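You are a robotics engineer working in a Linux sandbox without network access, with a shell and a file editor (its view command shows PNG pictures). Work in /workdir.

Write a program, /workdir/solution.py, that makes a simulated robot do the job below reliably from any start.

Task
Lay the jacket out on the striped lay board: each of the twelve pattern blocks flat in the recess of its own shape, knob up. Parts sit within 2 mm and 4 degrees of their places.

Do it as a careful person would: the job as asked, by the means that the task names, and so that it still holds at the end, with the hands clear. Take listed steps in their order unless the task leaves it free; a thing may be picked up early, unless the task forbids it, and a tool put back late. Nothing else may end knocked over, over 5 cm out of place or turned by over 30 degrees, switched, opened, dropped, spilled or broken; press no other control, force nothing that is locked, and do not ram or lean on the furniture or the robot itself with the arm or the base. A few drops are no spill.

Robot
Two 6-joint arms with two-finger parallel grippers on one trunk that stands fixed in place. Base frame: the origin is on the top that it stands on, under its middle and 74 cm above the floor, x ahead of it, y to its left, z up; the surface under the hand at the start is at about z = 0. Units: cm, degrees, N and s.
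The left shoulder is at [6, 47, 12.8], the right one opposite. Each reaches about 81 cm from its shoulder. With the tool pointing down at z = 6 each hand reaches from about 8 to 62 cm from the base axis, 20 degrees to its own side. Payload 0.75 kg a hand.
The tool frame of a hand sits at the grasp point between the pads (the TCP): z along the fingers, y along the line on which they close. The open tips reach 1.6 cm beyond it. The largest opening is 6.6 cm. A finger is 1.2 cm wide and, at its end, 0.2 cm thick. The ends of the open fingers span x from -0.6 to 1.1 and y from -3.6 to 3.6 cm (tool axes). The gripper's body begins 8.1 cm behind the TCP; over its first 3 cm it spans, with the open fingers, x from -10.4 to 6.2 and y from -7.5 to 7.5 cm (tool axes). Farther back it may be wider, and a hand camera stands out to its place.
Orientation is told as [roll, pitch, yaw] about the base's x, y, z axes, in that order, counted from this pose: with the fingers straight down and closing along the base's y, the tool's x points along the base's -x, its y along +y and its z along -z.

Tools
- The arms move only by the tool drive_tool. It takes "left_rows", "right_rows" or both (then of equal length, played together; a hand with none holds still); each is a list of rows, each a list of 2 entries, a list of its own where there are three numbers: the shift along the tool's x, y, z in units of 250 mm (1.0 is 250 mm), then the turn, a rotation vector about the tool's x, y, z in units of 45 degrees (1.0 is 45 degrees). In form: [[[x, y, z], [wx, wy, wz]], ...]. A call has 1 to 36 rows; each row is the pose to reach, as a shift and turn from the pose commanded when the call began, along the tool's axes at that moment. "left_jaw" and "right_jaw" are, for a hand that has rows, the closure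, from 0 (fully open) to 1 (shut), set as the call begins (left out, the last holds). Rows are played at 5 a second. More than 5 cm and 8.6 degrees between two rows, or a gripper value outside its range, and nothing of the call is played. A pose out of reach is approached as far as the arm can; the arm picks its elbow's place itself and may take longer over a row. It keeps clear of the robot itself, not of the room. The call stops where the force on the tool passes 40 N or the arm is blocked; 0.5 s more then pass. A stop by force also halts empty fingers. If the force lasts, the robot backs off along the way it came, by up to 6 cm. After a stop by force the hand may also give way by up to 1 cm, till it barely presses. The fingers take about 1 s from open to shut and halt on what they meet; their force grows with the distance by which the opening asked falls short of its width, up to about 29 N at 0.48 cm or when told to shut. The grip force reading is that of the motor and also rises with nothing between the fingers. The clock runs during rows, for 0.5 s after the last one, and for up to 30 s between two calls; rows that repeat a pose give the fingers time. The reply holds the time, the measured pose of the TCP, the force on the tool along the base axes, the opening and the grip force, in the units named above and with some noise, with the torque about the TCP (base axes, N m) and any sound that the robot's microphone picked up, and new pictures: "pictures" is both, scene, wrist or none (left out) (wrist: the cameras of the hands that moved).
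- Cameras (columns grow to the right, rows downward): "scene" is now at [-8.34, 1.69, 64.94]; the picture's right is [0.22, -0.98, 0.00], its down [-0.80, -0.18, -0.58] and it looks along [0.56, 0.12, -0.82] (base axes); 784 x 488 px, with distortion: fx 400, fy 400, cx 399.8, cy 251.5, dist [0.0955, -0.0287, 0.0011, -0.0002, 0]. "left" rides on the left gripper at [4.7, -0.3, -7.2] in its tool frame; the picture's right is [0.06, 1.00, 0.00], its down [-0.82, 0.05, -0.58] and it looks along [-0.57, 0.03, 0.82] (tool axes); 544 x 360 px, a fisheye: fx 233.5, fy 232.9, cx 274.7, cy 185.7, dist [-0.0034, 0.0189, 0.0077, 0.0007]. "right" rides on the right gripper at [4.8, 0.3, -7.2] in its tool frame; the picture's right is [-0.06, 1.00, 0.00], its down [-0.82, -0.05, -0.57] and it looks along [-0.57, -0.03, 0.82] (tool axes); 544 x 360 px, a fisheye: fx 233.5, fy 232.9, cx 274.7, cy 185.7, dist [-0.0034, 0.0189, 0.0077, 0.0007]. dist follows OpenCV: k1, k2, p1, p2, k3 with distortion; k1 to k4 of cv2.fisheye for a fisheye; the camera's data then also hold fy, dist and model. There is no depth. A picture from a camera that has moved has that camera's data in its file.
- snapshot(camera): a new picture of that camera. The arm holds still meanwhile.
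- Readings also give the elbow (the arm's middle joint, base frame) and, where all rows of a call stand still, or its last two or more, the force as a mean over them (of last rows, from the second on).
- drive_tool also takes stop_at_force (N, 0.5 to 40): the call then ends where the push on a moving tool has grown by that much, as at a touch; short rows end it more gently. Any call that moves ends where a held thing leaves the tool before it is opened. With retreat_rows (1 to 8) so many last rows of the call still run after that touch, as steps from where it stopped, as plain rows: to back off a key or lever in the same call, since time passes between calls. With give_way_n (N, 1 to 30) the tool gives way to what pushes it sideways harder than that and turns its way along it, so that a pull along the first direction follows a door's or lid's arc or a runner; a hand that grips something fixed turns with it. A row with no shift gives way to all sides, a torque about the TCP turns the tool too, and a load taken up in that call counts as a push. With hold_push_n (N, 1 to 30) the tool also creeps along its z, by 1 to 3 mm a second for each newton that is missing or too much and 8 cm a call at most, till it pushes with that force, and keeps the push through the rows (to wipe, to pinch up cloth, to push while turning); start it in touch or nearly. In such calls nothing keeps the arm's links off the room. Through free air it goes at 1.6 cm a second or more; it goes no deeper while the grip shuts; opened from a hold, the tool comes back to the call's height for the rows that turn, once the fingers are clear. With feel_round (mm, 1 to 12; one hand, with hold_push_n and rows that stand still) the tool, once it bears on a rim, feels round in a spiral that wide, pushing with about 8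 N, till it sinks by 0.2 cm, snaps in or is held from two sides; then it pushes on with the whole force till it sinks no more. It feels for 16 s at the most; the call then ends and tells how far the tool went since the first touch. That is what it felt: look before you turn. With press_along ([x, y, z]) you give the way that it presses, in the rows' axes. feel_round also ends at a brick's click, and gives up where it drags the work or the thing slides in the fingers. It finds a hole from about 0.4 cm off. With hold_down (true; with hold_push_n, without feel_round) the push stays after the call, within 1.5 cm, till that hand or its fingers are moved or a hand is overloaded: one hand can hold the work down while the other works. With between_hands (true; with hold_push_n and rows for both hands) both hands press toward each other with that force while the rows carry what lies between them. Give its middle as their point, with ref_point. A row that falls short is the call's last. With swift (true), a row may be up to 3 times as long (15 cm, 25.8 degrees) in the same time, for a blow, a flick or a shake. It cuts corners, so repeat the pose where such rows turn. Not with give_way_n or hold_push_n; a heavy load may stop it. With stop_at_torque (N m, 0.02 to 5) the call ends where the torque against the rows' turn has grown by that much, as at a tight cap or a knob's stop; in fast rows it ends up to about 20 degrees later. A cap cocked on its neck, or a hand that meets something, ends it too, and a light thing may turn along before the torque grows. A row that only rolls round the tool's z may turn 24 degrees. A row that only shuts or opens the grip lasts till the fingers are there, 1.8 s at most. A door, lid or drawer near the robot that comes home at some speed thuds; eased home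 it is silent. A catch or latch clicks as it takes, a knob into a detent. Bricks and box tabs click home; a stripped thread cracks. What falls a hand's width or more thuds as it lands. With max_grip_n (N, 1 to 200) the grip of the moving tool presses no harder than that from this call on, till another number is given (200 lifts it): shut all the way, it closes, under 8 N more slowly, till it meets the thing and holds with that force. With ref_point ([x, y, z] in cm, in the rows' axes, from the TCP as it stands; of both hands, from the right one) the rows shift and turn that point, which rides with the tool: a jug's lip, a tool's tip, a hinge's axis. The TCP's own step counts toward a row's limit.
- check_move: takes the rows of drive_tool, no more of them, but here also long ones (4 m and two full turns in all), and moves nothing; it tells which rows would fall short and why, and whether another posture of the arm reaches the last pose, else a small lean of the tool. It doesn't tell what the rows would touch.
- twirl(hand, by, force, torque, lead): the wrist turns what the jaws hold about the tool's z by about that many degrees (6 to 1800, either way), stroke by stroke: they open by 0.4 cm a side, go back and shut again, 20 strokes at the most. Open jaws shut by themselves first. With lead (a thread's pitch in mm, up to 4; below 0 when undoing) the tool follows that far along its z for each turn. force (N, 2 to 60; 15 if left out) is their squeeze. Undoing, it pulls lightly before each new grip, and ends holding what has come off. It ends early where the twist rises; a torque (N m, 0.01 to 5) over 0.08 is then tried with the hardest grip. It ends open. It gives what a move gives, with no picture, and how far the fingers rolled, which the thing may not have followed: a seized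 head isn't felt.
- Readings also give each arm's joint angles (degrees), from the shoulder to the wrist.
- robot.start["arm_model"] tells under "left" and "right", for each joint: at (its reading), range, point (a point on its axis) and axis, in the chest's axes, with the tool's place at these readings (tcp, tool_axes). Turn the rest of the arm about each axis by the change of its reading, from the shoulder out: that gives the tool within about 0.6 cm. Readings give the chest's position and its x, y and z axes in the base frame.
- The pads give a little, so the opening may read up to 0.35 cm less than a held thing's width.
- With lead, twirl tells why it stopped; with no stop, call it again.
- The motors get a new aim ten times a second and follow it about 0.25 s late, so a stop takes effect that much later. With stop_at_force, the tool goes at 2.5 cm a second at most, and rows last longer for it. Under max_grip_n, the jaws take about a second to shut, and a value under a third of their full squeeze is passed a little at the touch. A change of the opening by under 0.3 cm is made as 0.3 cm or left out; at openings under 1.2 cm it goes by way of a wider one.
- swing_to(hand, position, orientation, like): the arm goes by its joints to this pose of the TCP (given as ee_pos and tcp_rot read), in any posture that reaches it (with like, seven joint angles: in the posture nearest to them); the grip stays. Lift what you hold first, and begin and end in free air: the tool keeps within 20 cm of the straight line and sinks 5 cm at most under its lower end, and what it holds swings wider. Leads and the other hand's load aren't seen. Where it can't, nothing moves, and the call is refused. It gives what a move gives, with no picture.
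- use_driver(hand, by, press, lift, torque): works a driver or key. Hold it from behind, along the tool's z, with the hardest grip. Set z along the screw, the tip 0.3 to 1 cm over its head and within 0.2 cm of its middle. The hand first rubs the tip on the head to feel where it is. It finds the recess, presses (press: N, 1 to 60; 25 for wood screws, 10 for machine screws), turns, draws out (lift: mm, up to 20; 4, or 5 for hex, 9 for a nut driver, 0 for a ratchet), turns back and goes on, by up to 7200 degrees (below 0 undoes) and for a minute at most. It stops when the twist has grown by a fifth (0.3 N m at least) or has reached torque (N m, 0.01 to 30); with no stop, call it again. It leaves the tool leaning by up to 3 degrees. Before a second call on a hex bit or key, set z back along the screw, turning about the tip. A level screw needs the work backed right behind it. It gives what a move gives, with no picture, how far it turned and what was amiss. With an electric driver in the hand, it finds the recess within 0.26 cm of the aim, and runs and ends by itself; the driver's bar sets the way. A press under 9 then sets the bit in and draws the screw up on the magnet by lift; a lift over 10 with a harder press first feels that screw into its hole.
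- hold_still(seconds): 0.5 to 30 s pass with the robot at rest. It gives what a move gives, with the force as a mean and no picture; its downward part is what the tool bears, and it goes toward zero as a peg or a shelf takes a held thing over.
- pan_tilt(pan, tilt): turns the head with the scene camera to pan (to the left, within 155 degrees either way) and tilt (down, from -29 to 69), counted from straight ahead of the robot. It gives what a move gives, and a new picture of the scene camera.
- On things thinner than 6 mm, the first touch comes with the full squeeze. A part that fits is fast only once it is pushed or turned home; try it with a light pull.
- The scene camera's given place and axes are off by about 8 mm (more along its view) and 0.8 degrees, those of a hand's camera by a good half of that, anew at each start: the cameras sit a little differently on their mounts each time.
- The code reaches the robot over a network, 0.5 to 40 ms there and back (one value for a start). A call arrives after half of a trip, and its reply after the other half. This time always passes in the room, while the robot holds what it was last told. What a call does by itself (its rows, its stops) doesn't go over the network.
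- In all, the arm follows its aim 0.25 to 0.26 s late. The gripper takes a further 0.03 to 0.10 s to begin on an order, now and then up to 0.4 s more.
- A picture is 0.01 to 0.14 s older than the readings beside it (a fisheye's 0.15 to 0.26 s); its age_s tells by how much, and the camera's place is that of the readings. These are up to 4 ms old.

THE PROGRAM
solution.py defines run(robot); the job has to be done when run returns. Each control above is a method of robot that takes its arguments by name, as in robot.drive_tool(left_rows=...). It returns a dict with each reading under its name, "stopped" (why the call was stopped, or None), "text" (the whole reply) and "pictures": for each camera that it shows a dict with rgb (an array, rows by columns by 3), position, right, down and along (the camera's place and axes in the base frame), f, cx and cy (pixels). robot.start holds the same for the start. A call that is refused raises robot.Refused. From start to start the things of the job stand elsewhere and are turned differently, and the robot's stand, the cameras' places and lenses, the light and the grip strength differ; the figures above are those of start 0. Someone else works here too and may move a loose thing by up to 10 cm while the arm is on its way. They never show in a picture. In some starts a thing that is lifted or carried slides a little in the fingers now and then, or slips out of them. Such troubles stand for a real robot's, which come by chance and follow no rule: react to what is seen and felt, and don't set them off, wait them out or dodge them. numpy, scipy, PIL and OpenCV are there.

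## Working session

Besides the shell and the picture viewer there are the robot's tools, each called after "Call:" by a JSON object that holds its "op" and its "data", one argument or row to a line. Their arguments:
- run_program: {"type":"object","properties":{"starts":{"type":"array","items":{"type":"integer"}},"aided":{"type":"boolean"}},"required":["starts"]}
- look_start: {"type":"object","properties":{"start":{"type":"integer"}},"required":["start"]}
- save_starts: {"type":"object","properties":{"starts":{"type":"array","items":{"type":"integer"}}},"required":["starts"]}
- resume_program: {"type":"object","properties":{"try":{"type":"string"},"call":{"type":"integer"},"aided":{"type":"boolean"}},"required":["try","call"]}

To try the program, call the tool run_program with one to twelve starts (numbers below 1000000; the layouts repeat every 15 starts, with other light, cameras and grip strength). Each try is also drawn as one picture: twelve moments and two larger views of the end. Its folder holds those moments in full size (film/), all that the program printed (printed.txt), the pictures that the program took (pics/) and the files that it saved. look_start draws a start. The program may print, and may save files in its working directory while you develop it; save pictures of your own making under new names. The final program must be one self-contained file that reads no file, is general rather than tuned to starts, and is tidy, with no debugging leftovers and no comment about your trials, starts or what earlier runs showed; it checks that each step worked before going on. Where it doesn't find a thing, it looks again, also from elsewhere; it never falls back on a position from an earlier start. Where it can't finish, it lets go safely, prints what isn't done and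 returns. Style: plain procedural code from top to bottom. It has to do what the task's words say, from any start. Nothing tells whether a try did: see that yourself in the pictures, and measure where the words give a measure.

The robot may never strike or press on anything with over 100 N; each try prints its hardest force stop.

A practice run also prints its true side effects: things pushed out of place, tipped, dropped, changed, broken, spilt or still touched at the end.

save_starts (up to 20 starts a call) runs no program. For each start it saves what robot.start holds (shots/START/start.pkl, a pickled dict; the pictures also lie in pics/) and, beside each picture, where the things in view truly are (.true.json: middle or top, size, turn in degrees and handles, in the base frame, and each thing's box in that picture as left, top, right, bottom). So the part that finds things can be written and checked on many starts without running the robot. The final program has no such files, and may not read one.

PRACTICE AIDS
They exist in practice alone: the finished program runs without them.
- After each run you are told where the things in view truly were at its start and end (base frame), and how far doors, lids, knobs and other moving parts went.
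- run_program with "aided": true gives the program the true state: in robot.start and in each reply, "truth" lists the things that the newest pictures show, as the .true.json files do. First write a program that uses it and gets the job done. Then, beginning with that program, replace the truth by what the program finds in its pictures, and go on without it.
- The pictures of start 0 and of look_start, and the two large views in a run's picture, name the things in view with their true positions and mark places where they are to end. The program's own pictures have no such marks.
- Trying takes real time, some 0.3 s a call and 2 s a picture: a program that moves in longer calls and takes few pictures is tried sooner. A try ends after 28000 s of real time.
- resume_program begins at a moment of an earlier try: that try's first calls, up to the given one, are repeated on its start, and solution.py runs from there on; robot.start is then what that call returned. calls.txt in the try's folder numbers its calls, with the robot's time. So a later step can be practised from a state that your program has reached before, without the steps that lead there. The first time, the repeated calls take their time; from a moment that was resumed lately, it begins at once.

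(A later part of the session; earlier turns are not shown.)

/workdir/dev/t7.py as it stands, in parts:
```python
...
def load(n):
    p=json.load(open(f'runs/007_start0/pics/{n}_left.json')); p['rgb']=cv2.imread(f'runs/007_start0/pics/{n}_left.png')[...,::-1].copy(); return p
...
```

```bash
cd /workdir && cat dev/sum.py && sed -n 1,140p solution.py
```

```text
import sys,glob,re
for d in sorted(glob.glob('/workdir/runs/%s*'%sys.argv[1]),key=lambda d:int(d.split('start')[-1])):
    L=[l.rstrip() for l in open(d+'/printed.txt') if not l.startswith('LOG ') and l.strip()]
    n=lambda s:sum(s in l for l in L)
    print('==',d.split('/')[-1],'plans',n('PLAN'),'bearing',n('bearing'),'stirred',n('stirred'),'hoverF',n('hover miss False'),'|',L[-1][:150])
    for k,l in enumerate(L[:-1]):
        if not l.startswith('[') or '!!' in l: print('    ',L[k-1].split(']')[0][:12] if not l.startswith('[') else '',l[:200])
"""Lays the twelve pattern blocks of the jacket into the recesses of the lay board.

The head camera finds the board and the blocks. Each arm is calibrated against the board
with its hand camera. Then block after block is looked at closely, taken by its knob,
lined up over its recess, eased in and checked.

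Lengths are in cm and angles in radians. A pose is a 4 x 4 matrix. A block's frame lies at
the foot of its knob and the board's frame in the middle of its top, both with z upward.
"""
import cv2
import numpy as np
from scipy.optimize import least_squares
from scipy.spatial.transform import Rotation

DEG = np.pi / 180
inv = np.linalg.inv
norm = np.linalg.norm

# ---------------------------------------------------------------- the things of the job

BOARD_HALF = np.array([19.0, 13.5])
BOARD_RIM = BOARD_HALF * [(-1, -1), (1, -1), (1, 1), (-1, 1)]
BOARD_TOP = 2.3
RECESS_DEPTH = 0.65
RECESS_PLAY = 0.067
PLATE = 0.75
KNOB_RADIUS = 0.6
KNOB_HEIGHT = 1.95

# Outlines about the knob, counterclockwise.
OUTLINES = {
    "forepart": [(-6.86, -1.77), (-6.46, -2.57), (-5.48, -2.97), (0.65, -2.77), (5.3, -2.98),
                 (6.13, -2.48), (6.25, -1.49), (7.33, -1.09), (8.64, -0.79), (7.94, 1.62),
                 (6.52, 1.33), (5.13, 1.43), (4.35, 2.01), (4.44, 3.22), (1.62, 2.82),
                 (-0.83, 2.82), (-6.86, 3.22)],
    "backpart": [(-7.89, -0.52), (-7.6, -1.12), (-7.48, -2.12), (-3.36, -2.12), (1.61, -1.83),
                 (7.6, -2.11), (7.6, 2.28), (1.59, 1.79), (-0.88, 1.99), (-3.38, 2.48),
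                 (-4.0, 1.99), (-5.38, 1.79), (-7.09, 2.08)],
    "sleeve": [(-4.48, 2.02), (-5.58, 1.33), (-6.09, 0.32), (-5.99, -0.49), (-5.19, -1.5),
               (-3.98, -2.18), (0.98, -2.09), (6.2, -1.29), (6.5, 1.62), (1.0, 1.72),
               (-3.49, 2.41)],
    "undersleeve": [(-5.06, -0.85), (0.21, -1.44), (5.53, -1.43), (4.85, -0.57), (4.34, 0.46),
                    (4.44, 1.56), (-0.07, 1.16), (-5.27, 1.46)],
    "collar": [(-4.59, -0.77), (-3.41, -1.37), (-1.46, -0.98), (0.04, -0.85), (1.41, -0.96),
               (3.44, -1.36), (4.6, -0.77), (4.0, 1.03), (0.0, 1.23), (-4.0, 1.03)],
    "belt": [(-4.0, 0.0), (-3.1, -1.0), (3.1, -1.0), (4.0, 0.0), (3.1, 1.0), (-3.1, 1.0)],
    "pocket": [(-2.04, -1.8), (1.35, -1.8), (1.86, -1.5), (2.17, -1.0), (2.17, 1.0),
               (1.86, 1.5), (1.35, 1.8), (-2.04, 1.8)],
}

# The recesses: paint and shape of the block, whether the shape is mirrored, where its knob
# lies on the board, and the turns (degrees) in which it fits.
RECESSES = [
    ("tan", "forepart", False, (-10.871, -9.508), (0,)),
    ("green", "forepart", True, (-9.092, 9.223), (0,)),
    ("green", "backpart", False, (-9.836, -3.291), (0,)),
    ("tan", "backpart", True, (-10.126, 2.882), (0,)),
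    ("tan", "sleeve", False, (4.79, -10.298), (0,)),
    ("green", "sleeve", True, (5.198, 10.03), (0,)),
    ("green", "undersleeve", False, (4.058, -5.459), (0,)),
    ("tan", "undersleeve", True, (4.328, 5.307), (0,)),
    ("tan", "collar", False, (3.591, -1.542), (0,)),
    ("tan", "belt", False, (3.19, 1.673), (0, 180)),
    ("tan", "pocket", False, (14.713, 3.572), (0,)),
    ("tan", "pocket", False, (14.835, -3.602), (180,)),
]

# ---------------------------------------------------------------- the robot

SIDES = {"left": 1, "right": -1}
SHOULDER = np.array([6.0, 47.0, 12.8])
UPPER_ARM, FOREARM, HAND = 30.586, 30.006, 19.974
ELBOW_CRANK = 11.22 * DEG
FINGERS_DOWN = np.diag([-1.0, 1.0, -1.0])
FULL_OPENING = 6.6

# Joints: waist, shoulder, elbow, forearm roll, wrist pitch and spin.
JOINT_LOW = np.array([-170, -90, 6, -95, 4, -172]) * DEG
JOINT_HIGH = np.array([170, 80.9, 160, 95, 124, 172]) * DEG
JOINT_TOLERANCE = np.array([0.04, 0.04, 0.05, 0.05, 0.05, 0.08]) * DEG
PARKED = np.array([0, -13, 93.5, 0, 99.5, 0]) * DEG

# Points on the outside of a hand, in the tool frame.
HAND_HULL = np.array([(x, side * y, z) for side in (1, -1) for x, y, z in (
    (0.35, 1.2, 1.6), (1.6, 3.5, -2), (3, 3, -4.6), (3, 6, -4.6), (5.9, 0, -6.7), (5.9, 1.8, -6.7),
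    (6.2, 2, -8.1), (2.2, 5, -8.1), (2.2, 7.5, -9), (-2.2, 7.5, -9), (-6, 2, -8.1),
    (-10.6, 0.5, -9), (4, 2, -12))])

# A hand camera on its mount: its place, and its right, down and along, in the tool frame.
MOUNTS = {
    "left": ([4.76, -0.31, -7.15], [[0.061, 0.9981, -0.0006], [-0.8172, 0.0496, -0.5743],
                                    [-0.5731, 0.0355, 0.8187]]),
    "right": ([4.72, 0.29, -7.17], [[-0.0587, 0.9983, -0.0008], [-0.8169, -0.0485, -0.5748],
                                    [-0.5738, -0.0331, 0.8183]]),
}
FISHEYE_RADIUS = 260

# A finger as the hand camera sees it, in the tool frame with the jaws shut: its sharp
# edges (ridge, tip, inner edge), and a rough outline of all that it hides.
FINGER_EDGES = [((1.39, 1.37, -1.16), (0.9, 0.22, 1.34)), ((0.6, 0, 1.6), (0.05, 0, 1.6)),
                ((-0.29, 0.04, 1.22), (-1.69, 0.43, -2.61))]
FINGER_SHADOW = [(0.85, 0, 1.6), (0.85, 0.1, 1.6), (1.45, 1.5, -1.4), (3.05, 0.9, -4.6),
                 (3.05, 2.5, -4.6), (3.05, 4.5, -4.6), (3.05, 12, -4.6), (-3, 12, -7.5),
                 (-3, 0.6, -7), (-1.86, 0.48, -3.1), (-0.15, 0, 1.6)]

# ---------------------------------------------------------------- the way of working

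# Pan and tilt of the head (degrees) in the order in which they are tried.
HEAD_POSES = [(0, 58), (0, 69), (35, 58), (-35, 58), (80, 65), (-80, 65)]

# Places from which a hand looks for missing blocks: cm from the shoulder, degrees inward.
SEARCH_POSES = [(46, -10), (46, 20), (46, 50), (40, 80), (22, 100), (22, 50), (22, 0)]

# Views of the board for calibration: turn of the waist away from the board (degrees),
# reach beyond its middle and height (cm), then spin, forearm roll and wrist pitch (degrees).
CALIBRATION_POSES = [(0, -3, 15, 0, 0, 0), (-8, 6, 11, 75, 8, 0), (8, -14, 12, -75, -10, 0),
                     (5, 6, 12, 0, 0, -18), (-5, -8, 15, 40, 0, 10), (0, 0, 13, -40, 10, 0),
                     (0, -10, 18, 0, 0, -10)]

GRIP_POINT = np.array([0.35, 0, 0.9])   # in the tool frame: the middle of the pads
GRIP_HEIGHT = 1.15                      # of that point over the foot of the knob
LOOK_DISTANCE = 6.0                     # from the grip, for the close look at a block
NEAR_DISTANCE = 2.3                     # from the grip, for the last look
CARRY_Z = 6.7                           # of the top face of a carried block
HOVER = 0.5                             # over the board, for lining a block up
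BEARING = 0.4                           # the aim lies so far below what a block bears on
APPROACH_OPENING = 3.6
RELEASE_OPENING = 2.3
MOST_SEATING_TILT = 32                  # degrees that the tool may lean over the board
MOST_TILT = 64                          # and to fetch a far block
MOST_LOOKS = 4                          # at a block without taking it, in one try
MOST_TRIES = 6                          # failed tries after which a block is left
MOST_ROUNDS = 60                        # of planning and acting in one pass
MOST_PASSES = 4                         # of laying the blocks and inspecting them

# The doubt about a pose, along and about the thing's own axes.
LEVEL_SPREAD = [0.6, 0.6, 0.1, 0.1 * DEG, 0.1 * DEG, 6 * DEG]
LYING_SPREAD = [1, 1, 0.2, 0.6 * DEG, 0.6 * DEG, 8 * DEG]
ASKEW_SPREAD = [1, 1, 0.4, 4 * DEG, 4 * DEG, 8 * DEG]
SEATED_SPREAD = [0.04, 0.04, 0.005, 0.05 * DEG, 0.05 * DEG, 0.3 * DEG]
```

```bash
cd /workdir && ls runs/021_start1019/film runs/021_start1019/pics | head -40; ls runs/021_start1019/pics | wc -l; ls -la runs/021_start1019 ; find . -name "*.true.json" | head -5; find runs/021_start1019 -name "*true*" | head; grep -n "isn't where it was seen" solution.py
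```

```text
runs/021_start1019/film:
00_0s.png
01_39s.png
02_80s.png
03_115s.png
04_175s.png
05_236s.png
06_346s.png
07_466s.png
08_638s.png
09_751s.png
10_878s.png
11_963s.png

runs/021_start1019/pics:
000_left.json
000_left.png
000_right.json
000_right.png
000_scene.json
000_scene.png
003_scene.json
003_scene.png
005_left.json
005_left.png
008_left.json
008_left.png
011_left.json
011_left.png
015_left.json
015_left.png
018_left.json
018_left.png
022_right.json
022_right.png
025_right.json
025_right.png
028_right.json
028_right.png
032_right.json
214
total 1436
drwxr-xr-x  4 agent agent    4096 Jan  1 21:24 .
drwxr-xr-x 80 agent agent    4096 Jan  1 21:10 ..
-rw-r--r--  1 agent agent   10391 Jan  1  1970 calls.txt
drwxr-xr-x  2 agent agent    4096 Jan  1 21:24 film
-rw-r--r--  1 agent agent 1347568 Jan  1  1970 film.png
drwxr-xr-x  2 agent agent   12288 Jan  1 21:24 pics
-rw-r--r--  1 agent agent     398 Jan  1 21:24 printed.txt
-rw-r--r--  1 agent agent   78868 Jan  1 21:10 solution.py
./shots/3/pics/000_scene.true.json
./shots/3/pics/000_right.true.json
./shots/3/pics/000_left.true.json
./shots/54/pics/000_scene.true.json
./shots/54/pics/000_right.true.json
1354:        raise RuntimeError(f"the {name} isn't where it was seen")
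1481:        raise RuntimeError("the board isn't where it was seen")
```

View /workdir/runs/021_start1019/film.png

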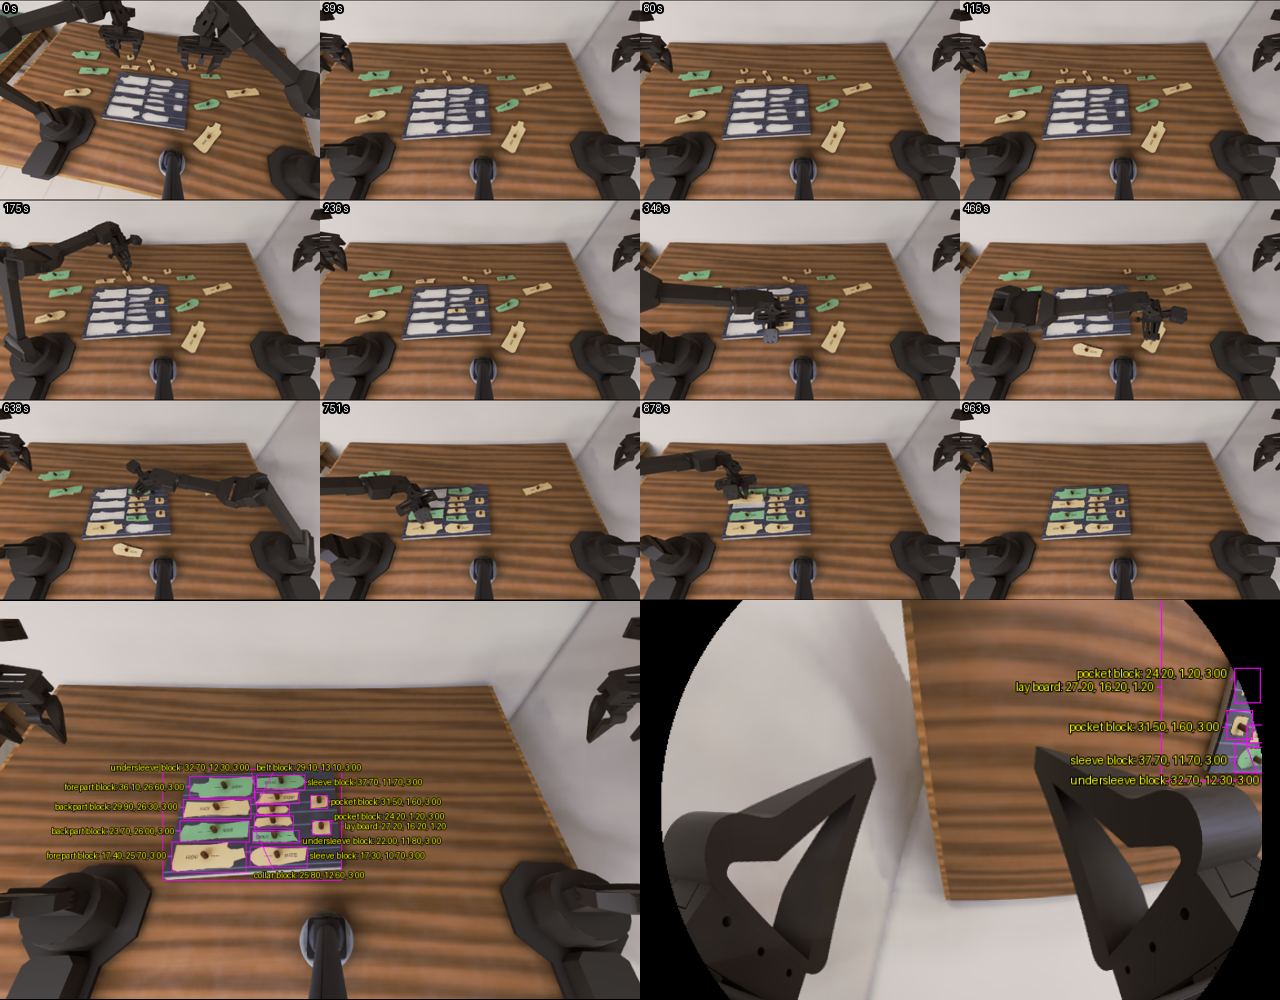

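```bash
cd /workdir && sed -n 1440,1560p solution.py; grep -n -i "stop\|left the" runs/021_start1019/calls.txt | head; sed -n 1,400p runs/021_start1019/calls.txt | awk 'NR>95 && NR<330' | cut -c1-80 | paste - - - | head -90
```

```text
def against_board(job, view, board):
    """A copy of the view in which only what lies before the board or a green block is clear."""
    inside = np.zeros_like(view["clear"])
    rim = edge_points(BOARD_RIM, 1)[0]
    cv2.fillPoly(inside, [np.round(pixels_of(view, board, rim)).astype(np.int32)], 1)
    return without_seated(dict(job, board=board), dict(view, clear=view["clear"] * inside), "tan")


def measure_held(job, view, board, tool, held):
    """Fits the held block. Between the pads its knob can only slide, tip over and spin."""
    kind, pose = held["kind"], tool @ held["pose"]
    if kind["paint"] == "tan":
        view = against_board(job, view, board)
    closing = held["pose"][1, :3]
    pads = level_pose(0, 0, GRIP_HEIGHT, np.arctan2(-closing[0], closing[1]))
    motions = np.array([to_motion(pads @ from_motion(1e-4 * unit) @ inv(pads)) / 1e-4
                        for unit in np.eye(6)]).T
    close = fit_block(view, kind, pose, motions * HELD_SPREAD, lifted=True)
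    if close["share"] > 0.92:
        return close
    starts = [pose @ pads @ from_motion(np.array([0, 0, 0, 0, tip, spin]) * DEG) @ inv(pads)
              for tip in (0, -11, 11, -22, 22) for spin in (0, -10, 10)]
    free = best_of(fit_block(view, kind, start, motions * SLIPPED_SPREAD, WIDE_REACHES, lifted=True)
                   for start in starts)
    return free if free["share"] > close["share"] + 0.07 else close


def sight_seat(job, arm, board):
    """Measures the held block and the board in one picture.

    Gives the board's pose, and whether the block showed well enough to be measured.
    """
    view, held, tool = hand_view(arm), arm["held"], true_tool(arm)
    check_hold(arm)
    fit = measure_held(job, view, board, tool, held)
    measured = fit["share"] > 0.68 and fit["count"] >= 20
    if measured:
        held["pose"] = inv(tool) @ fit["pose"]
    view = without_block(view, held["kind"], tool @ held["pose"])
    fit = fit_board(view, board, job["seats"], (12, 8, 5, 4, 3, 2, 2), BOARD_SPREAD)
    if fit["share"] < 0.4 or fit["count"] < 40:
        raise RuntimeError("the board isn't where it was seen")
    return fit["pose"], measured


def bear_down(arm, pose, depth):
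    """Aims the held block so far below a pose that it will come to bear on what is there."""
    glide(arm, reach_for(arm, raised(pose, -depth) @ inv(arm["held"]["pose"])), 0.35, free=False)


def stir(arm, pose, radius, turn):
    """Lets the wrist move the bearing block along a widening spiral about the pose."""
    joints = reach_for(arm, raised(pose, -BEARING) @ inv(arm["held"]["pose"]))
    back = inv(tool_pose(arm, joints) @ arm["held"]["pose"])
    slopes = np.array([to_motion(back @ tool_pose(arm, joints + 1e-4 * unit) @ arm["held"]["pose"])
                       for unit in np.eye(6)[3:]]).T[[0, 1, 5]] / 1e-4
    phase = np.arange(1, 31) * 2 * np.pi / 7
    size = np.linspace(0.3, 1, len(phase))
    shifts = size * [radius * np.cos(phase), radius * np.sin(phase), turn * np.sin(0.61 * phase)]
    wrist = np.vstack([np.zeros(3), np.linalg.solve(slopes, shifts).T])
    aims = []
    for before, after in zip(wrist, wrist[1:]):
        step = joints + np.r_[0, 0, 0, after]
        step += lead(arm, step, np.r_[0, 0, 0, np.sign(after - before)])
        aims.append(np.r_[arm["aim"][:3], step[3:]])
    drive(arm, aims + [np.r_[arm["aim"][:3], (joints + lead(arm, joints, np.zeros(6)))[3:]]])


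def ease_in(arm, goal):
    """Lowers the lined-up block, stirs it if it comes to bear on the rim, and presses it home."""
    on_top = raised(goal, RECESS_DEPTH)
    move_held(arm, raised(on_top, 0.2), 0.06, speed=0.35)
    bear_down(arm, on_top, BEARING)
    for radius, turn in ((0.2, 0.4), (0.35, 1.0), (None, None)):
        if height_over(arm, on_top) < -0.2:
            bear_down(arm, goal, BEARING)
            if height_over(arm, goal) < 0.15:
                return True
        if radius:
            stir(arm, on_top, radius, turn * DEG)
    return False


def height_over(arm, pose):
    return (inv(pose) @ held_pose(arm))[2, 3]


def seat_block(job, arm, seat_pose):
    """Lines the held block up over its recess and eases it in. Tells whether it went in."""
    carry(job, arm, job["board"] @ seat_pose)
    board, _ = sight_seat(job, arm, job["board"])
    for _ in range(4):
        for _ in range(3):
            move_held(arm, raised(board @ seat_pose, RECESS_DEPTH + HOVER), 0.08)
            board, measured = sight_seat(job, arm, board)
            miss = to_motion(inv(board @ seat_pose) @ held_pose(arm))
            if measured and norm(miss[:2]) < 0.2 and norm(miss[3:]) < 1.5 * DEG:
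                break
        if not measured:
            return False
        if ease_in(arm, board @ seat_pose):
            let_go(arm)
            return True
    return False


def lies_in(kind, miss):
    """Whether a block that is so far off its seated pose lies flat in the recess."""
    corners = placed(from_motion(miss), at_height(kind["outline"], 0))
    return norm(miss[:2]) < 0.25 and corners[:, 2].max() < 0.25


def confirm_seated(job, arm, seat, seat_pose):
    """Measures a released block against the board. Books it as seated only if it lies flat."""
    view, kind = hand_view(arm), seat["kind"]
    seat["block"] = None
    board = fit_board(without_block(view, kind, job["board"] @ seat_pose), job["board"],
                      job["seats"], (12, 8, 5, 4, 3, 2, 2), BOARD_SPREAD)["pose"]
    fit = refit_block(view, kind, board @ seat_pose, [0.1, 0.1, 0.2, 1.5 * DEG, 1.5 * DEG, 1 * DEG])
    miss = to_motion(inv(board @ seat_pose) @ fit["pose"])
    if fit["share"] < 0.5 or not lies_in(kind, miss):
96 227.2 s drive_tool	97 229.3 s drive_tool	98 230.7 s drive_tool
99 231.4 s swing_to	100 235.2 s drive_tool	101 236.2 s pan_tilt
102 249.8 s drive_tool	103 250.5 s drive_tool	104 254.4 s drive_tool
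105 255.1 s drive_tool	106 257.1 s drive_tool	107 258.2 s drive_tool
108 260.2 s drive_tool	109 262.5 s drive_tool	110 270.3 s drive_tool
111 271.9 s drive_tool	112 272.6 s drive_tool	113 274.6 s drive_tool
114 275.8 s drive_tool	115 276.9 s drive_tool	116 278.1 s drive_tool
117 278.8 s drive_tool	118 280.5 s drive_tool	119 281.6 s drive_tool
120 282.8 s drive_tool	121 284.1 s drive_tool	122 285.6 s drive_tool
123 287.2 s drive_tool	124 288.1 s drive_tool	125 289.9 s drive_tool
126 292.0 s drive_tool	127 293.6 s drive_tool	128 294.3 s drive_tool
129 303.0 s drive_tool	130 305.1 s drive_tool	131 305.9 s drive_tool
132 310.0 s drive_tool	133 310.8 s drive_tool	134 312.8 s drive_tool
135 314.8 s drive_tool	136 317.1 s drive_tool	137 324.9 s drive_tool
138 327.0 s drive_tool	139 327.8 s drive_tool	140 330.0 s drive_tool
141 331.1 s drive_tool	142 332.3 s drive_tool	143 333.0 s drive_tool
144 334.4 s drive_tool	145 335.6 s drive_tool	146 336.3 s drive_tool
147 337.8 s drive_tool	148 339.3 s drive_tool	149 346.1 s drive_tool
150 352.8 s drive_tool	151 354.2 s drive_tool	152 355.3 s drive_tool
153 356.1 s drive_tool	154 357.9 s drive_tool	155 359.1 s drive_tool
156 359.8 s drive_tool	157 361.2 s drive_tool	158 362.4 s drive_tool
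159 363.9 s drive_tool	160 370.7 s drive_tool	161 377.4 s drive_tool
162 379.2 s drive_tool	163 380.5 s drive_tool	164 381.7 s drive_tool
165 382.4 s drive_tool	166 384.4 s drive_tool	167 385.6 s drive_tool
168 386.7 s drive_tool	169 387.8 s drive_tool	170 388.6 s drive_tool
171 390.4 s drive_tool	172 391.2 s swing_to	173 393.1 s drive_tool
174 395.9 s drive_tool	175 397.8 s drive_tool	176 398.8 s drive_tool
177 400.5 s drive_tool	178 402.7 s drive_tool	179 404.2 s drive_tool
180 412.1 s drive_tool	181 414.6 s drive_tool	182 415.7 s pan_tilt
183 428.8 s drive_tool	184 429.5 s drive_tool	185 432.3 s drive_tool
186 433.4 s drive_tool	187 434.2 s drive_tool	188 436.1 s drive_tool
189 438.1 s drive_tool	190 440.4 s drive_tool	191 443.2 s drive_tool
192 443.9 s drive_tool	193 446.2 s drive_tool	194 447.3 s drive_tool
195 448.1 s drive_tool	196 449.5 s drive_tool	197 451.0 s drive_tool
198 452.6 s drive_tool	199 453.5 s drive_tool	200 455.7 s drive_tool
201 457.8 s drive_tool	202 459.4 s drive_tool	203 460.1 s drive_tool
204 466.5 s drive_tool	205 467.2 s drive_tool	206 469.9 s drive_tool
207 471.1 s drive_tool	208 471.8 s drive_tool	209 473.8 s drive_tool
210 474.9 s drive_tool	211 476.9 s drive_tool	212 479.2 s drive_tool
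213 483.8 s drive_tool	214 484.6 s drive_tool	215 486.8 s drive_tool
216 487.9 s drive_tool	217 488.7 s drive_tool	218 490.1 s drive_tool
219 491.2 s drive_tool	220 492.4 s drive_tool	221 493.9 s drive_tool
222 495.7 s drive_tool	223 496.6 s drive_tool	224 498.3 s drive_tool
225 500.5 s drive_tool	226 502.0 s drive_tool	227 502.8 s drive_tool
228 511.2 s drive_tool	229 512.3 s drive_tool	230 517.1 s drive_tool
231 517.8 s drive_tool	232 520.0 s drive_tool	233 520.8 s drive_tool
234 522.7 s drive_tool	235 523.9 s drive_tool	236 525.0 s drive_tool
237 527.0 s drive_tool	238 529.3 s drive_tool	239 533.5 s drive_tool
240 534.2 s drive_tool	241 536.4 s drive_tool	242 537.6 s drive_tool
243 538.3 s drive_tool	244 539.8 s drive_tool	245 540.9 s drive_tool
246 542.1 s drive_tool	247 543.6 s drive_tool	248 545.4 s drive_tool
249 546.3 s drive_tool	250 548.0 s drive_tool	251 550.2 s drive_tool
252 551.8 s drive_tool	253 552.5 s drive_tool	254 556.9 s drive_tool
255 557.6 s drive_tool	256 559.5 s drive_tool	257 560.2 s drive_tool
258 562.2 s drive_tool	259 563.4 s drive_tool	260 564.5 s drive_tool
261 565.6 s drive_tool	262 567.6 s drive_tool	263 570.0 s drive_tool
264 574.7 s drive_tool	265 579.9 s drive_tool	266 580.6 s drive_tool
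267 582.9 s drive_tool	268 583.6 s drive_tool	269 585.0 s drive_tool
270 586.2 s drive_tool	271 587.3 s drive_tool	272 588.7 s drive_tool
273 590.2 s drive_tool	274 592.0 s drive_tool	275 592.9 s drive_tool
276 594.6 s drive_tool	277 596.8 s drive_tool	278 598.4 s drive_tool
279 599.1 s drive_tool	280 604.7 s drive_tool	281 605.4 s drive_tool
282 608.1 s drive_tool	283 608.9 s drive_tool	284 610.8 s drive_tool
285 612.8 s drive_tool	286 615.1 s drive_tool	287 618.7 s drive_tool
288 619.4 s drive_tool	289 621.6 s drive_tool	290 622.8 s drive_tool
291 624.0 s drive_tool	292 625.1 s drive_tool	293 625.8 s drive_tool
294 627.0 s drive_tool	295 628.4 s drive_tool	296 629.5 s drive_tool
297 630.9 s drive_tool	298 632.2 s drive_tool	299 633.6 s drive_tool
300 635.3 s drive_tool	301 637.1 s drive_tool	302 638.0 s drive_tool
303 640.2 s drive_tool	304 642.3 s drive_tool	305 643.9 s drive_tool
306 644.6 s drive_tool	307 652.6 s drive_tool	308 657.8 s drive_tool
309 658.5 s drive_tool	310 661.0 s drive_tool	311 661.8 s drive_tool
312 663.8 s drive_tool	313 665.7 s drive_tool	314 668.0 s drive_tool
315 670.0 s drive_tool	316 670.7 s drive_tool	317 673.1 s drive_tool
318 674.3 s drive_tool	319 675.0 s drive_tool	320 676.4 s drive_tool
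321 677.6 s drive_tool	322 679.1 s drive_tool	323 686.1 s drive_tool
324 687.8 s drive_tool	325 694.6 s drive_tool	326 696.1 s drive_tool
327 697.5 s drive_tool	328 698.6 s drive_tool	329 699.8 s drive_tool
```

```bash
cd /workdir && python3 -c "
import json
d=json.load(open('shots/3/pics/000_scene.true.json'))
print(type(d), list(d)[:10] if isinstance(d,dict) else len(d))
print(json.dumps(d)[:3500])
"; ls dev
```

```text
<class 'dict'> ['time_s', 'things']
{"time_s": 0.0, "things": [{"name": "lay board", "centre": [32.0, 15.0, 1.2], "size": [38.0, 27.0, 2.3], "yaw": -90.0, "tilt": 0, "foot_top_z": [0.0, 2.3], "box": [251, 125, 464, 265]}, {"name": "forepart block", "centre": [11.0, -16.6, 1.4], "size": [15.5, 6.2, 2.7], "yaw": 172.0, "tilt": 0, "foot_top_z": [0.0, 2.7], "box": [498, 270, 544, 356]}, {"name": "backpart block", "centre": [39.4, 48.9, 1.4], "size": [15.5, 4.6, 2.7], "yaw": -82.0, "tilt": 0, "foot_top_z": [0.0, 2.7], "box": [178, 133, 256, 154]}, {"name": "backpart block", "centre": [40.7, -23.8, 1.4], "size": [15.5, 4.6, 2.7], "yaw": 109.0, "tilt": 0, "foot_top_z": [0.0, 2.7], "box": [519, 165, 598, 195]}, {"name": "forepart block", "centre": [21.6, 47.4, 1.4], "size": [15.5, 6.2, 2.7], "yaw": -85.0, "tilt": 0, "foot_top_z": [0.0, 2.7], "box": [146, 198, 236, 230]}, {"name": "sleeve block", "centre": [30.1, 46.7, 1.4], "size": [12.6, 4.6, 2.7], "yaw": -86.0, "tilt": 0, "foot_top_z": [0.0, 2.7], "box": [179, 169, 245, 192]}, {"name": "undersleeve block", "centre": [53.8, -7.8, 1.4], "size": [10.8, 3.0, 2.7], "yaw": 7.0, "tilt": 0, "foot_top_z": [0.0, 2.7], "box": [474, 107, 490, 145]}, {"name": "collar block", "centre": [58.4, 30.0, 1.4], "size": [9.2, 2.6, 2.7], "yaw": 115.0, "tilt": 0, "foot_top_z": [0.0, 2.7], "box": [304, 82, 343, 100]}, {"name": "belt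 block", "centre": [56.0, 0.7, 1.4], "size": [8.0, 2.0, 2.7], "yaw": -37.0, "tilt": 0, "foot_top_z": [0.0, 2.7], "box": [434, 104, 459, 125]}, {"name": "undersleeve block", "centre": [57.5, 14.4, 1.4], "size": [10.8, 3.0, 2.7], "yaw": 66.0, "tilt": 0, "foot_top_z": [0.0, 2.7], "box": [366, 91, 411, 116]}, {"name": "sleeve block", "centre": [29.8, -18.0, 1.4], "size": [12.6, 4.6, 2.7], "yaw": -89.0, "tilt": 0, "foot_top_z": [0.0, 2.7], "box": [495, 211, 562, 235]}, {"name": "pocket block", "centre": [50.4, 8.1, 1.4], "size": [4.2, 3.6, 2.7], "yaw": -88.0, "tilt": 0, "foot_top_z": [0.0, 2.7], "box": [401, 120, 421, 137]}, {"name": "pocket block", "centre": [50.4, 25.8, 1.4], "size": [4.2, 3.6, 2.7], "yaw": -29.0, "tilt": 0, "foot_top_z": [0.0, 2.7], "box": [325, 110, 347, 129]}]}
base.py
bm.pkl
bmodel.py
build.py
cal.py
dbg.py
ed.py
f.sh
final_a.py
fkfit.py
fm.pkl
fmodel.py
fric.py
km.pkl
kmodel.py
knob.py
lib.py
mont.py
pm.pkl
pmodel.py
polys0.pkl
replay.py
sum.py
t1.py
t2.py
t20.py
t21.py
t22.py
t23.py
t3.py
t30.py
t31.py
t32.py
t33.py
t34.py
t35.py
t36.py
t4.py
t40.py
t41.py
t42.py
t5.py
t50.py
t51.py
t52.py
t6.py
t7.py
tplan.py
vis.py
x1.py
x2.py
```

```bash
cd /workdir && grep -n "pan_tilt\|swing_to" runs/021_start1019/calls.txt | tr '\n' ';'; echo; ls runs/021_start1019/pics/*.png | xargs -n1 basename | tr '\n' ' '; echo; cat dev/mont.py; sed -n 1560,1726p solution.py
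```

```text
1:1 1.5 s swing_to;2:2 3.7 s swing_to;3:3 4.8 s pan_tilt;29:29 80.3 s pan_tilt;39:39 111.5 s swing_to;41:41 115.4 s pan_tilt;99:99 231.4 s swing_to;101:101 236.2 s pan_tilt;172:172 391.2 s swing_to;182:182 415.7 s pan_tilt;459:459 963.3 s pan_tilt;
000_left.png 000_right.png 000_scene.png 003_scene.png 005_left.png 008_left.png 011_left.png 015_left.png 018_left.png 022_right.png 025_right.png 028_right.png 032_right.png 035_right.png 039_scene.png 042_left.png 044_left.png 054_scene.png 057_left.png 059_left.png 066_left.png 071_left.png 084_left.png 087_left.png 090_left.png 096_left.png 100_left.png 110_left.png 112_left.png 115_left.png 125_scene.png 128_left.png 130_left.png 138_left.png 143_left.png 155_left.png 159_left.png 161_left.png 168_left.png 172_left.png 175_left.png 183_left.png 186_left.png 196_left.png 201_left.png 215_scene.png 217_left.png 220_left.png 226_left.png 229_left.png 237_left.png 240_left.png 243_left.png 249_left.png 252_left.png 263_left.png 268_right.png 270_right.png 277_right.png 280_right.png 291_right.png 293_right.png 295_right.png 305_right.png 307_right.png 318_right.png 320_right.png 323_right.png 328_right.png 333_right.png 347_right.png 350_left.png 352_left.png 357_left.png 361_left.png 373_left.png 384_left.png 386_left.png 388_left.png 394_left.png 396_left.png 407_left.png 410_left.png 412_left.png 420_left.png 424_left.png 434_left.png 437_right.png 439_right.png 454_left.png 456_left.png 463_left.png 467_left.png 477_left.png 479_left.png 482_left.png 484_left.png 486_left.png 489_left.png 491_left.png 493_left.png 495_left.png 498_left.png 501_left.png 503_left.png 505_left.png 507_scene.png 
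import sys,cv2,numpy as np
def mont(ims,cols,out,scale=1):
    ims=[cv2.resize(i,None,fx=scale,fy=scale,interpolation=cv2.INTER_AREA if scale<1 else cv2.INTER_CUBIC) for i in ims]
    H=max(i.shape[0] for i in ims);W=max(i.shape[1] for i in ims)
    ims=[cv2.copyMakeBorder(i,0,H-i.shape[0],0,W-i.shape[1],cv2.BORDER_CONSTANT) for i in ims]
    while len(ims)%cols: ims.append(ims[0]*0)
    cv2.imwrite(out,np.vstack([np.hstack(ims[k:k+cols]) for k in range(0,len(ims),cols)]))
if __name__=='__main__':
    mont([cv2.imread(f) for f in sys.argv[4:]],int(sys.argv[2]),sys.argv[1],float(sys.argv[3]))
    if fit["share"] < 0.5 or not lies_in(kind, miss):
        return False
    flat = fit_block(view, kind, board @ seat_pose, SEATED_SPREAD, ())
    play = 0.7 * RECESS_PLAY * np.array([1, 1, 0, 0, 0, 1 / kind["radius"]])
    offset = np.clip(to_motion(inv(board @ seat_pose) @ flat["pose"]), -play, play)
    seat.update(block=seat_pose @ from_motion(offset), pose=seat_pose)
    return True


# ---------------------------------------------------------------- checking the work

def inspect(job, seat):
    """Looks closely at a seated block, and lists it as loose if it has left its recess."""
    pose = job["board"] @ seat["pose"]
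    block = {"kind": seat["kind"], "pose": raised(pose, RECESS_DEPTH), "rank": 1}
    choices = grip_choices(job, seat["kind"], MOST_SEATING_TILT)
    cleared = dict(job, seats=[], loose=[])
    plans = [plan_carry(cleared, arm, block, pose, choices) for arm in job["arms"]]
    plan = min(plans, key=lambda plan: plan["cost"] - 15 * (plan.get("arm") is job["working"]))
    if plan["cost"] == np.inf:
        raise RuntimeError(f"no hand gets near the seated {seat['kind']['name']}")
    arm = plan["arm"]
    work_with(job, arm)
    above = backed_off(block["pose"] @ plan["grip"], LOOK_DISTANCE)
    travel(job, arm, reach_for(arm, above), FULL_OPENING)
    if not confirm_seated(job, arm, seat, seat["pose"]):
        print(f"The {seat['kind']['name']} is out of its recess.")
        job["loose"].append(block)


def check_board(job):
    """Looks with the head whether the board has moved. Gives the view and its pose in that."""
    view = head_view(job, *HEAD_POSES[0])
    fit = fit_board(view, job["board"], job["seats"], (5, 4, 3, 2, 2), BOARD_SPREAD)
    if fit["share"] > 0.6 and still_there(job["board"], fit["pose"], 0.25):
        return view, fit["pose"]
    return find_board(job)


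def looks_displaced(job, view, board, seat):
    """Whether a seated block, with no loose one on it, doesn't show where it should."""
    kind, pose = seat["kind"], board @ seat["block"]
    if gap(job["loose"], kind, pose) < 0.5:
        return False
    fit = fit_block(view, kind, pose, SEATED_SPREAD, ())
    return fit["share"] < 0.8


def take_stock(job):
    """With both arms out of the way, finds the board and the loose blocks, and checks the rest."""
    for arm in job["arms"]:
        park(job, arm)
    view, board = check_board(job)
    survey(job, view)
    for seat in [seat for seat in job["seats"]
                 if seat["block"] is not None and looks_displaced(job, view, board, seat)]:
        inspect(job, seat)


# ---------------------------------------------------------------- the job

def carry_out(job, plan):
    """Takes one block to its recess or, if the plan has none, to a handier place."""
    arm, block, grip, seat = plan["arm"], plan["block"], plan["grip"], plan.get("seat")
    name = block["kind"]["name"]
    work_with(job, arm)
    if not look_at(job, arm, block, grip):
        return
    if (seat and still_there(plan["goal"], block["pose"], 0.45)
            and confirm_seated(job, arm, seat, plan["seat_pose"])):
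        unlist(job, block)
    elif not take(job, arm, block, grip):
        return
    elif not seat:
        lay_down(job, arm, plan["goal"])
    elif not seat_block(job, arm, plan["seat_pose"]):
        raise RuntimeError(f"the {name} doesn't go into its recess")
    elif not confirm_seated(job, arm, seat, plan["seat_pose"]):
        raise RuntimeError(f"the {name} doesn't lie flat in its recess")


def free_hand(job, arm):
    """Gets a hand clear of the work, and lays down what it holds."""
    if arm["held"] and holds_knob(arm):
        rise(arm, max(0.5, CARRY_Z - held_pose(arm)[2, 3]))
        swing(arm, arm["aim"])
        put_aside(job, arm)
    else:
        arm["held"] = None
        set_jaws(arm, max(arm["opening"], APPROACH_OPENING))
        rise(arm, max(0.5, 9 - true_tool(arm)[2, 3]))
        swing(arm, arm["aim"])


def attempt(job, action, *arguments):
    """Tells whether the action worked. If not, frees the hand and takes stock anew."""
    try:
        action(job, *arguments)
        return True
    except RuntimeError as trouble:
        print(f"Taking stock, as {trouble}.")
    for _ in range(3):
        try:
            free_hand(job, job["working"])
            take_stock(job)
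            return False
        except RuntimeError as trouble:
            print(f"Once more, as {trouble}.")
    raise LookupError("the arm finds no way on")


def lay_blocks(job):
    """Seats block after block as long as there is one that can be taken."""
    for _ in range(MOST_ROUNDS):
        plan = plan_next(job)
        if plan is None:
            return
        name = plan["block"]["kind"]["name"]
        if not attempt(job, carry_out, plan):
            job["failed"].setdefault(name, []).append(plan["grip"])


def left_to_do(job):
    return [seat["kind"]["name"] for seat in job["seats"] if seat["block"] is None]


def do_job(job):
    """Lays the blocks and inspects them all, till an inspection finds nothing amiss."""
    set_up(job)
    for _ in range(MOST_PASSES):
        lay_blocks(job)
        if not left_to_do(job):
            for seat in sorted(job["seats"], key=lambda seat: (job["board"] @ seat["pose"])[1, 3]):
                if seat["block"] is not None:
                    attempt(job, inspect, seat)
        attempt(job, take_stock)
        if not left_to_do(job):
            return
        if plan_next(job) is None:
            job["loose"] = []
        attempt(job, search_by_hand)


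def withdraw(job, arm):
    """Leaves the hand empty and clear of the work."""
    try:
        if arm["held"]:
            free_hand(job, arm)
        park(job, arm)
    except RuntimeError as trouble:
        print(f"The {arm['name']} arm stays where it is, as {trouble}.")


def run(robot):
    job = {"robot": robot, "arms": [make_arm(robot, name) for name in SIDES], "working": None,
           "seats": build_seats(), "loose": [], "bare": [], "failed": {},
           "head_error": np.eye(4), "balance": np.ones(3)}
    try:
        do_job(job)
    except (LookupError, RuntimeError) as trouble:
        print(f"Stopping, as {trouble}.")
    if job["working"]:
        withdraw(job, job["working"])
    if left_to_do(job):
        print("Not in their recesses: " + ", ".join(left_to_do(job)) + ".")
    else:
        print("All twelve blocks lie flat in their recesses.")
```

```bash
cd /workdir && P=runs/021_start1019/pics && python3 dev/mont.py /tmp/m1019.png 3 0.8 $P/161_left.png $P/168_left.png $P/172_left.png $P/175_left.png $P/183_left.png $P/186_left.png $P/196_left.png $P/201_left.png $P/217_left.png
```

```text
(no output)
```

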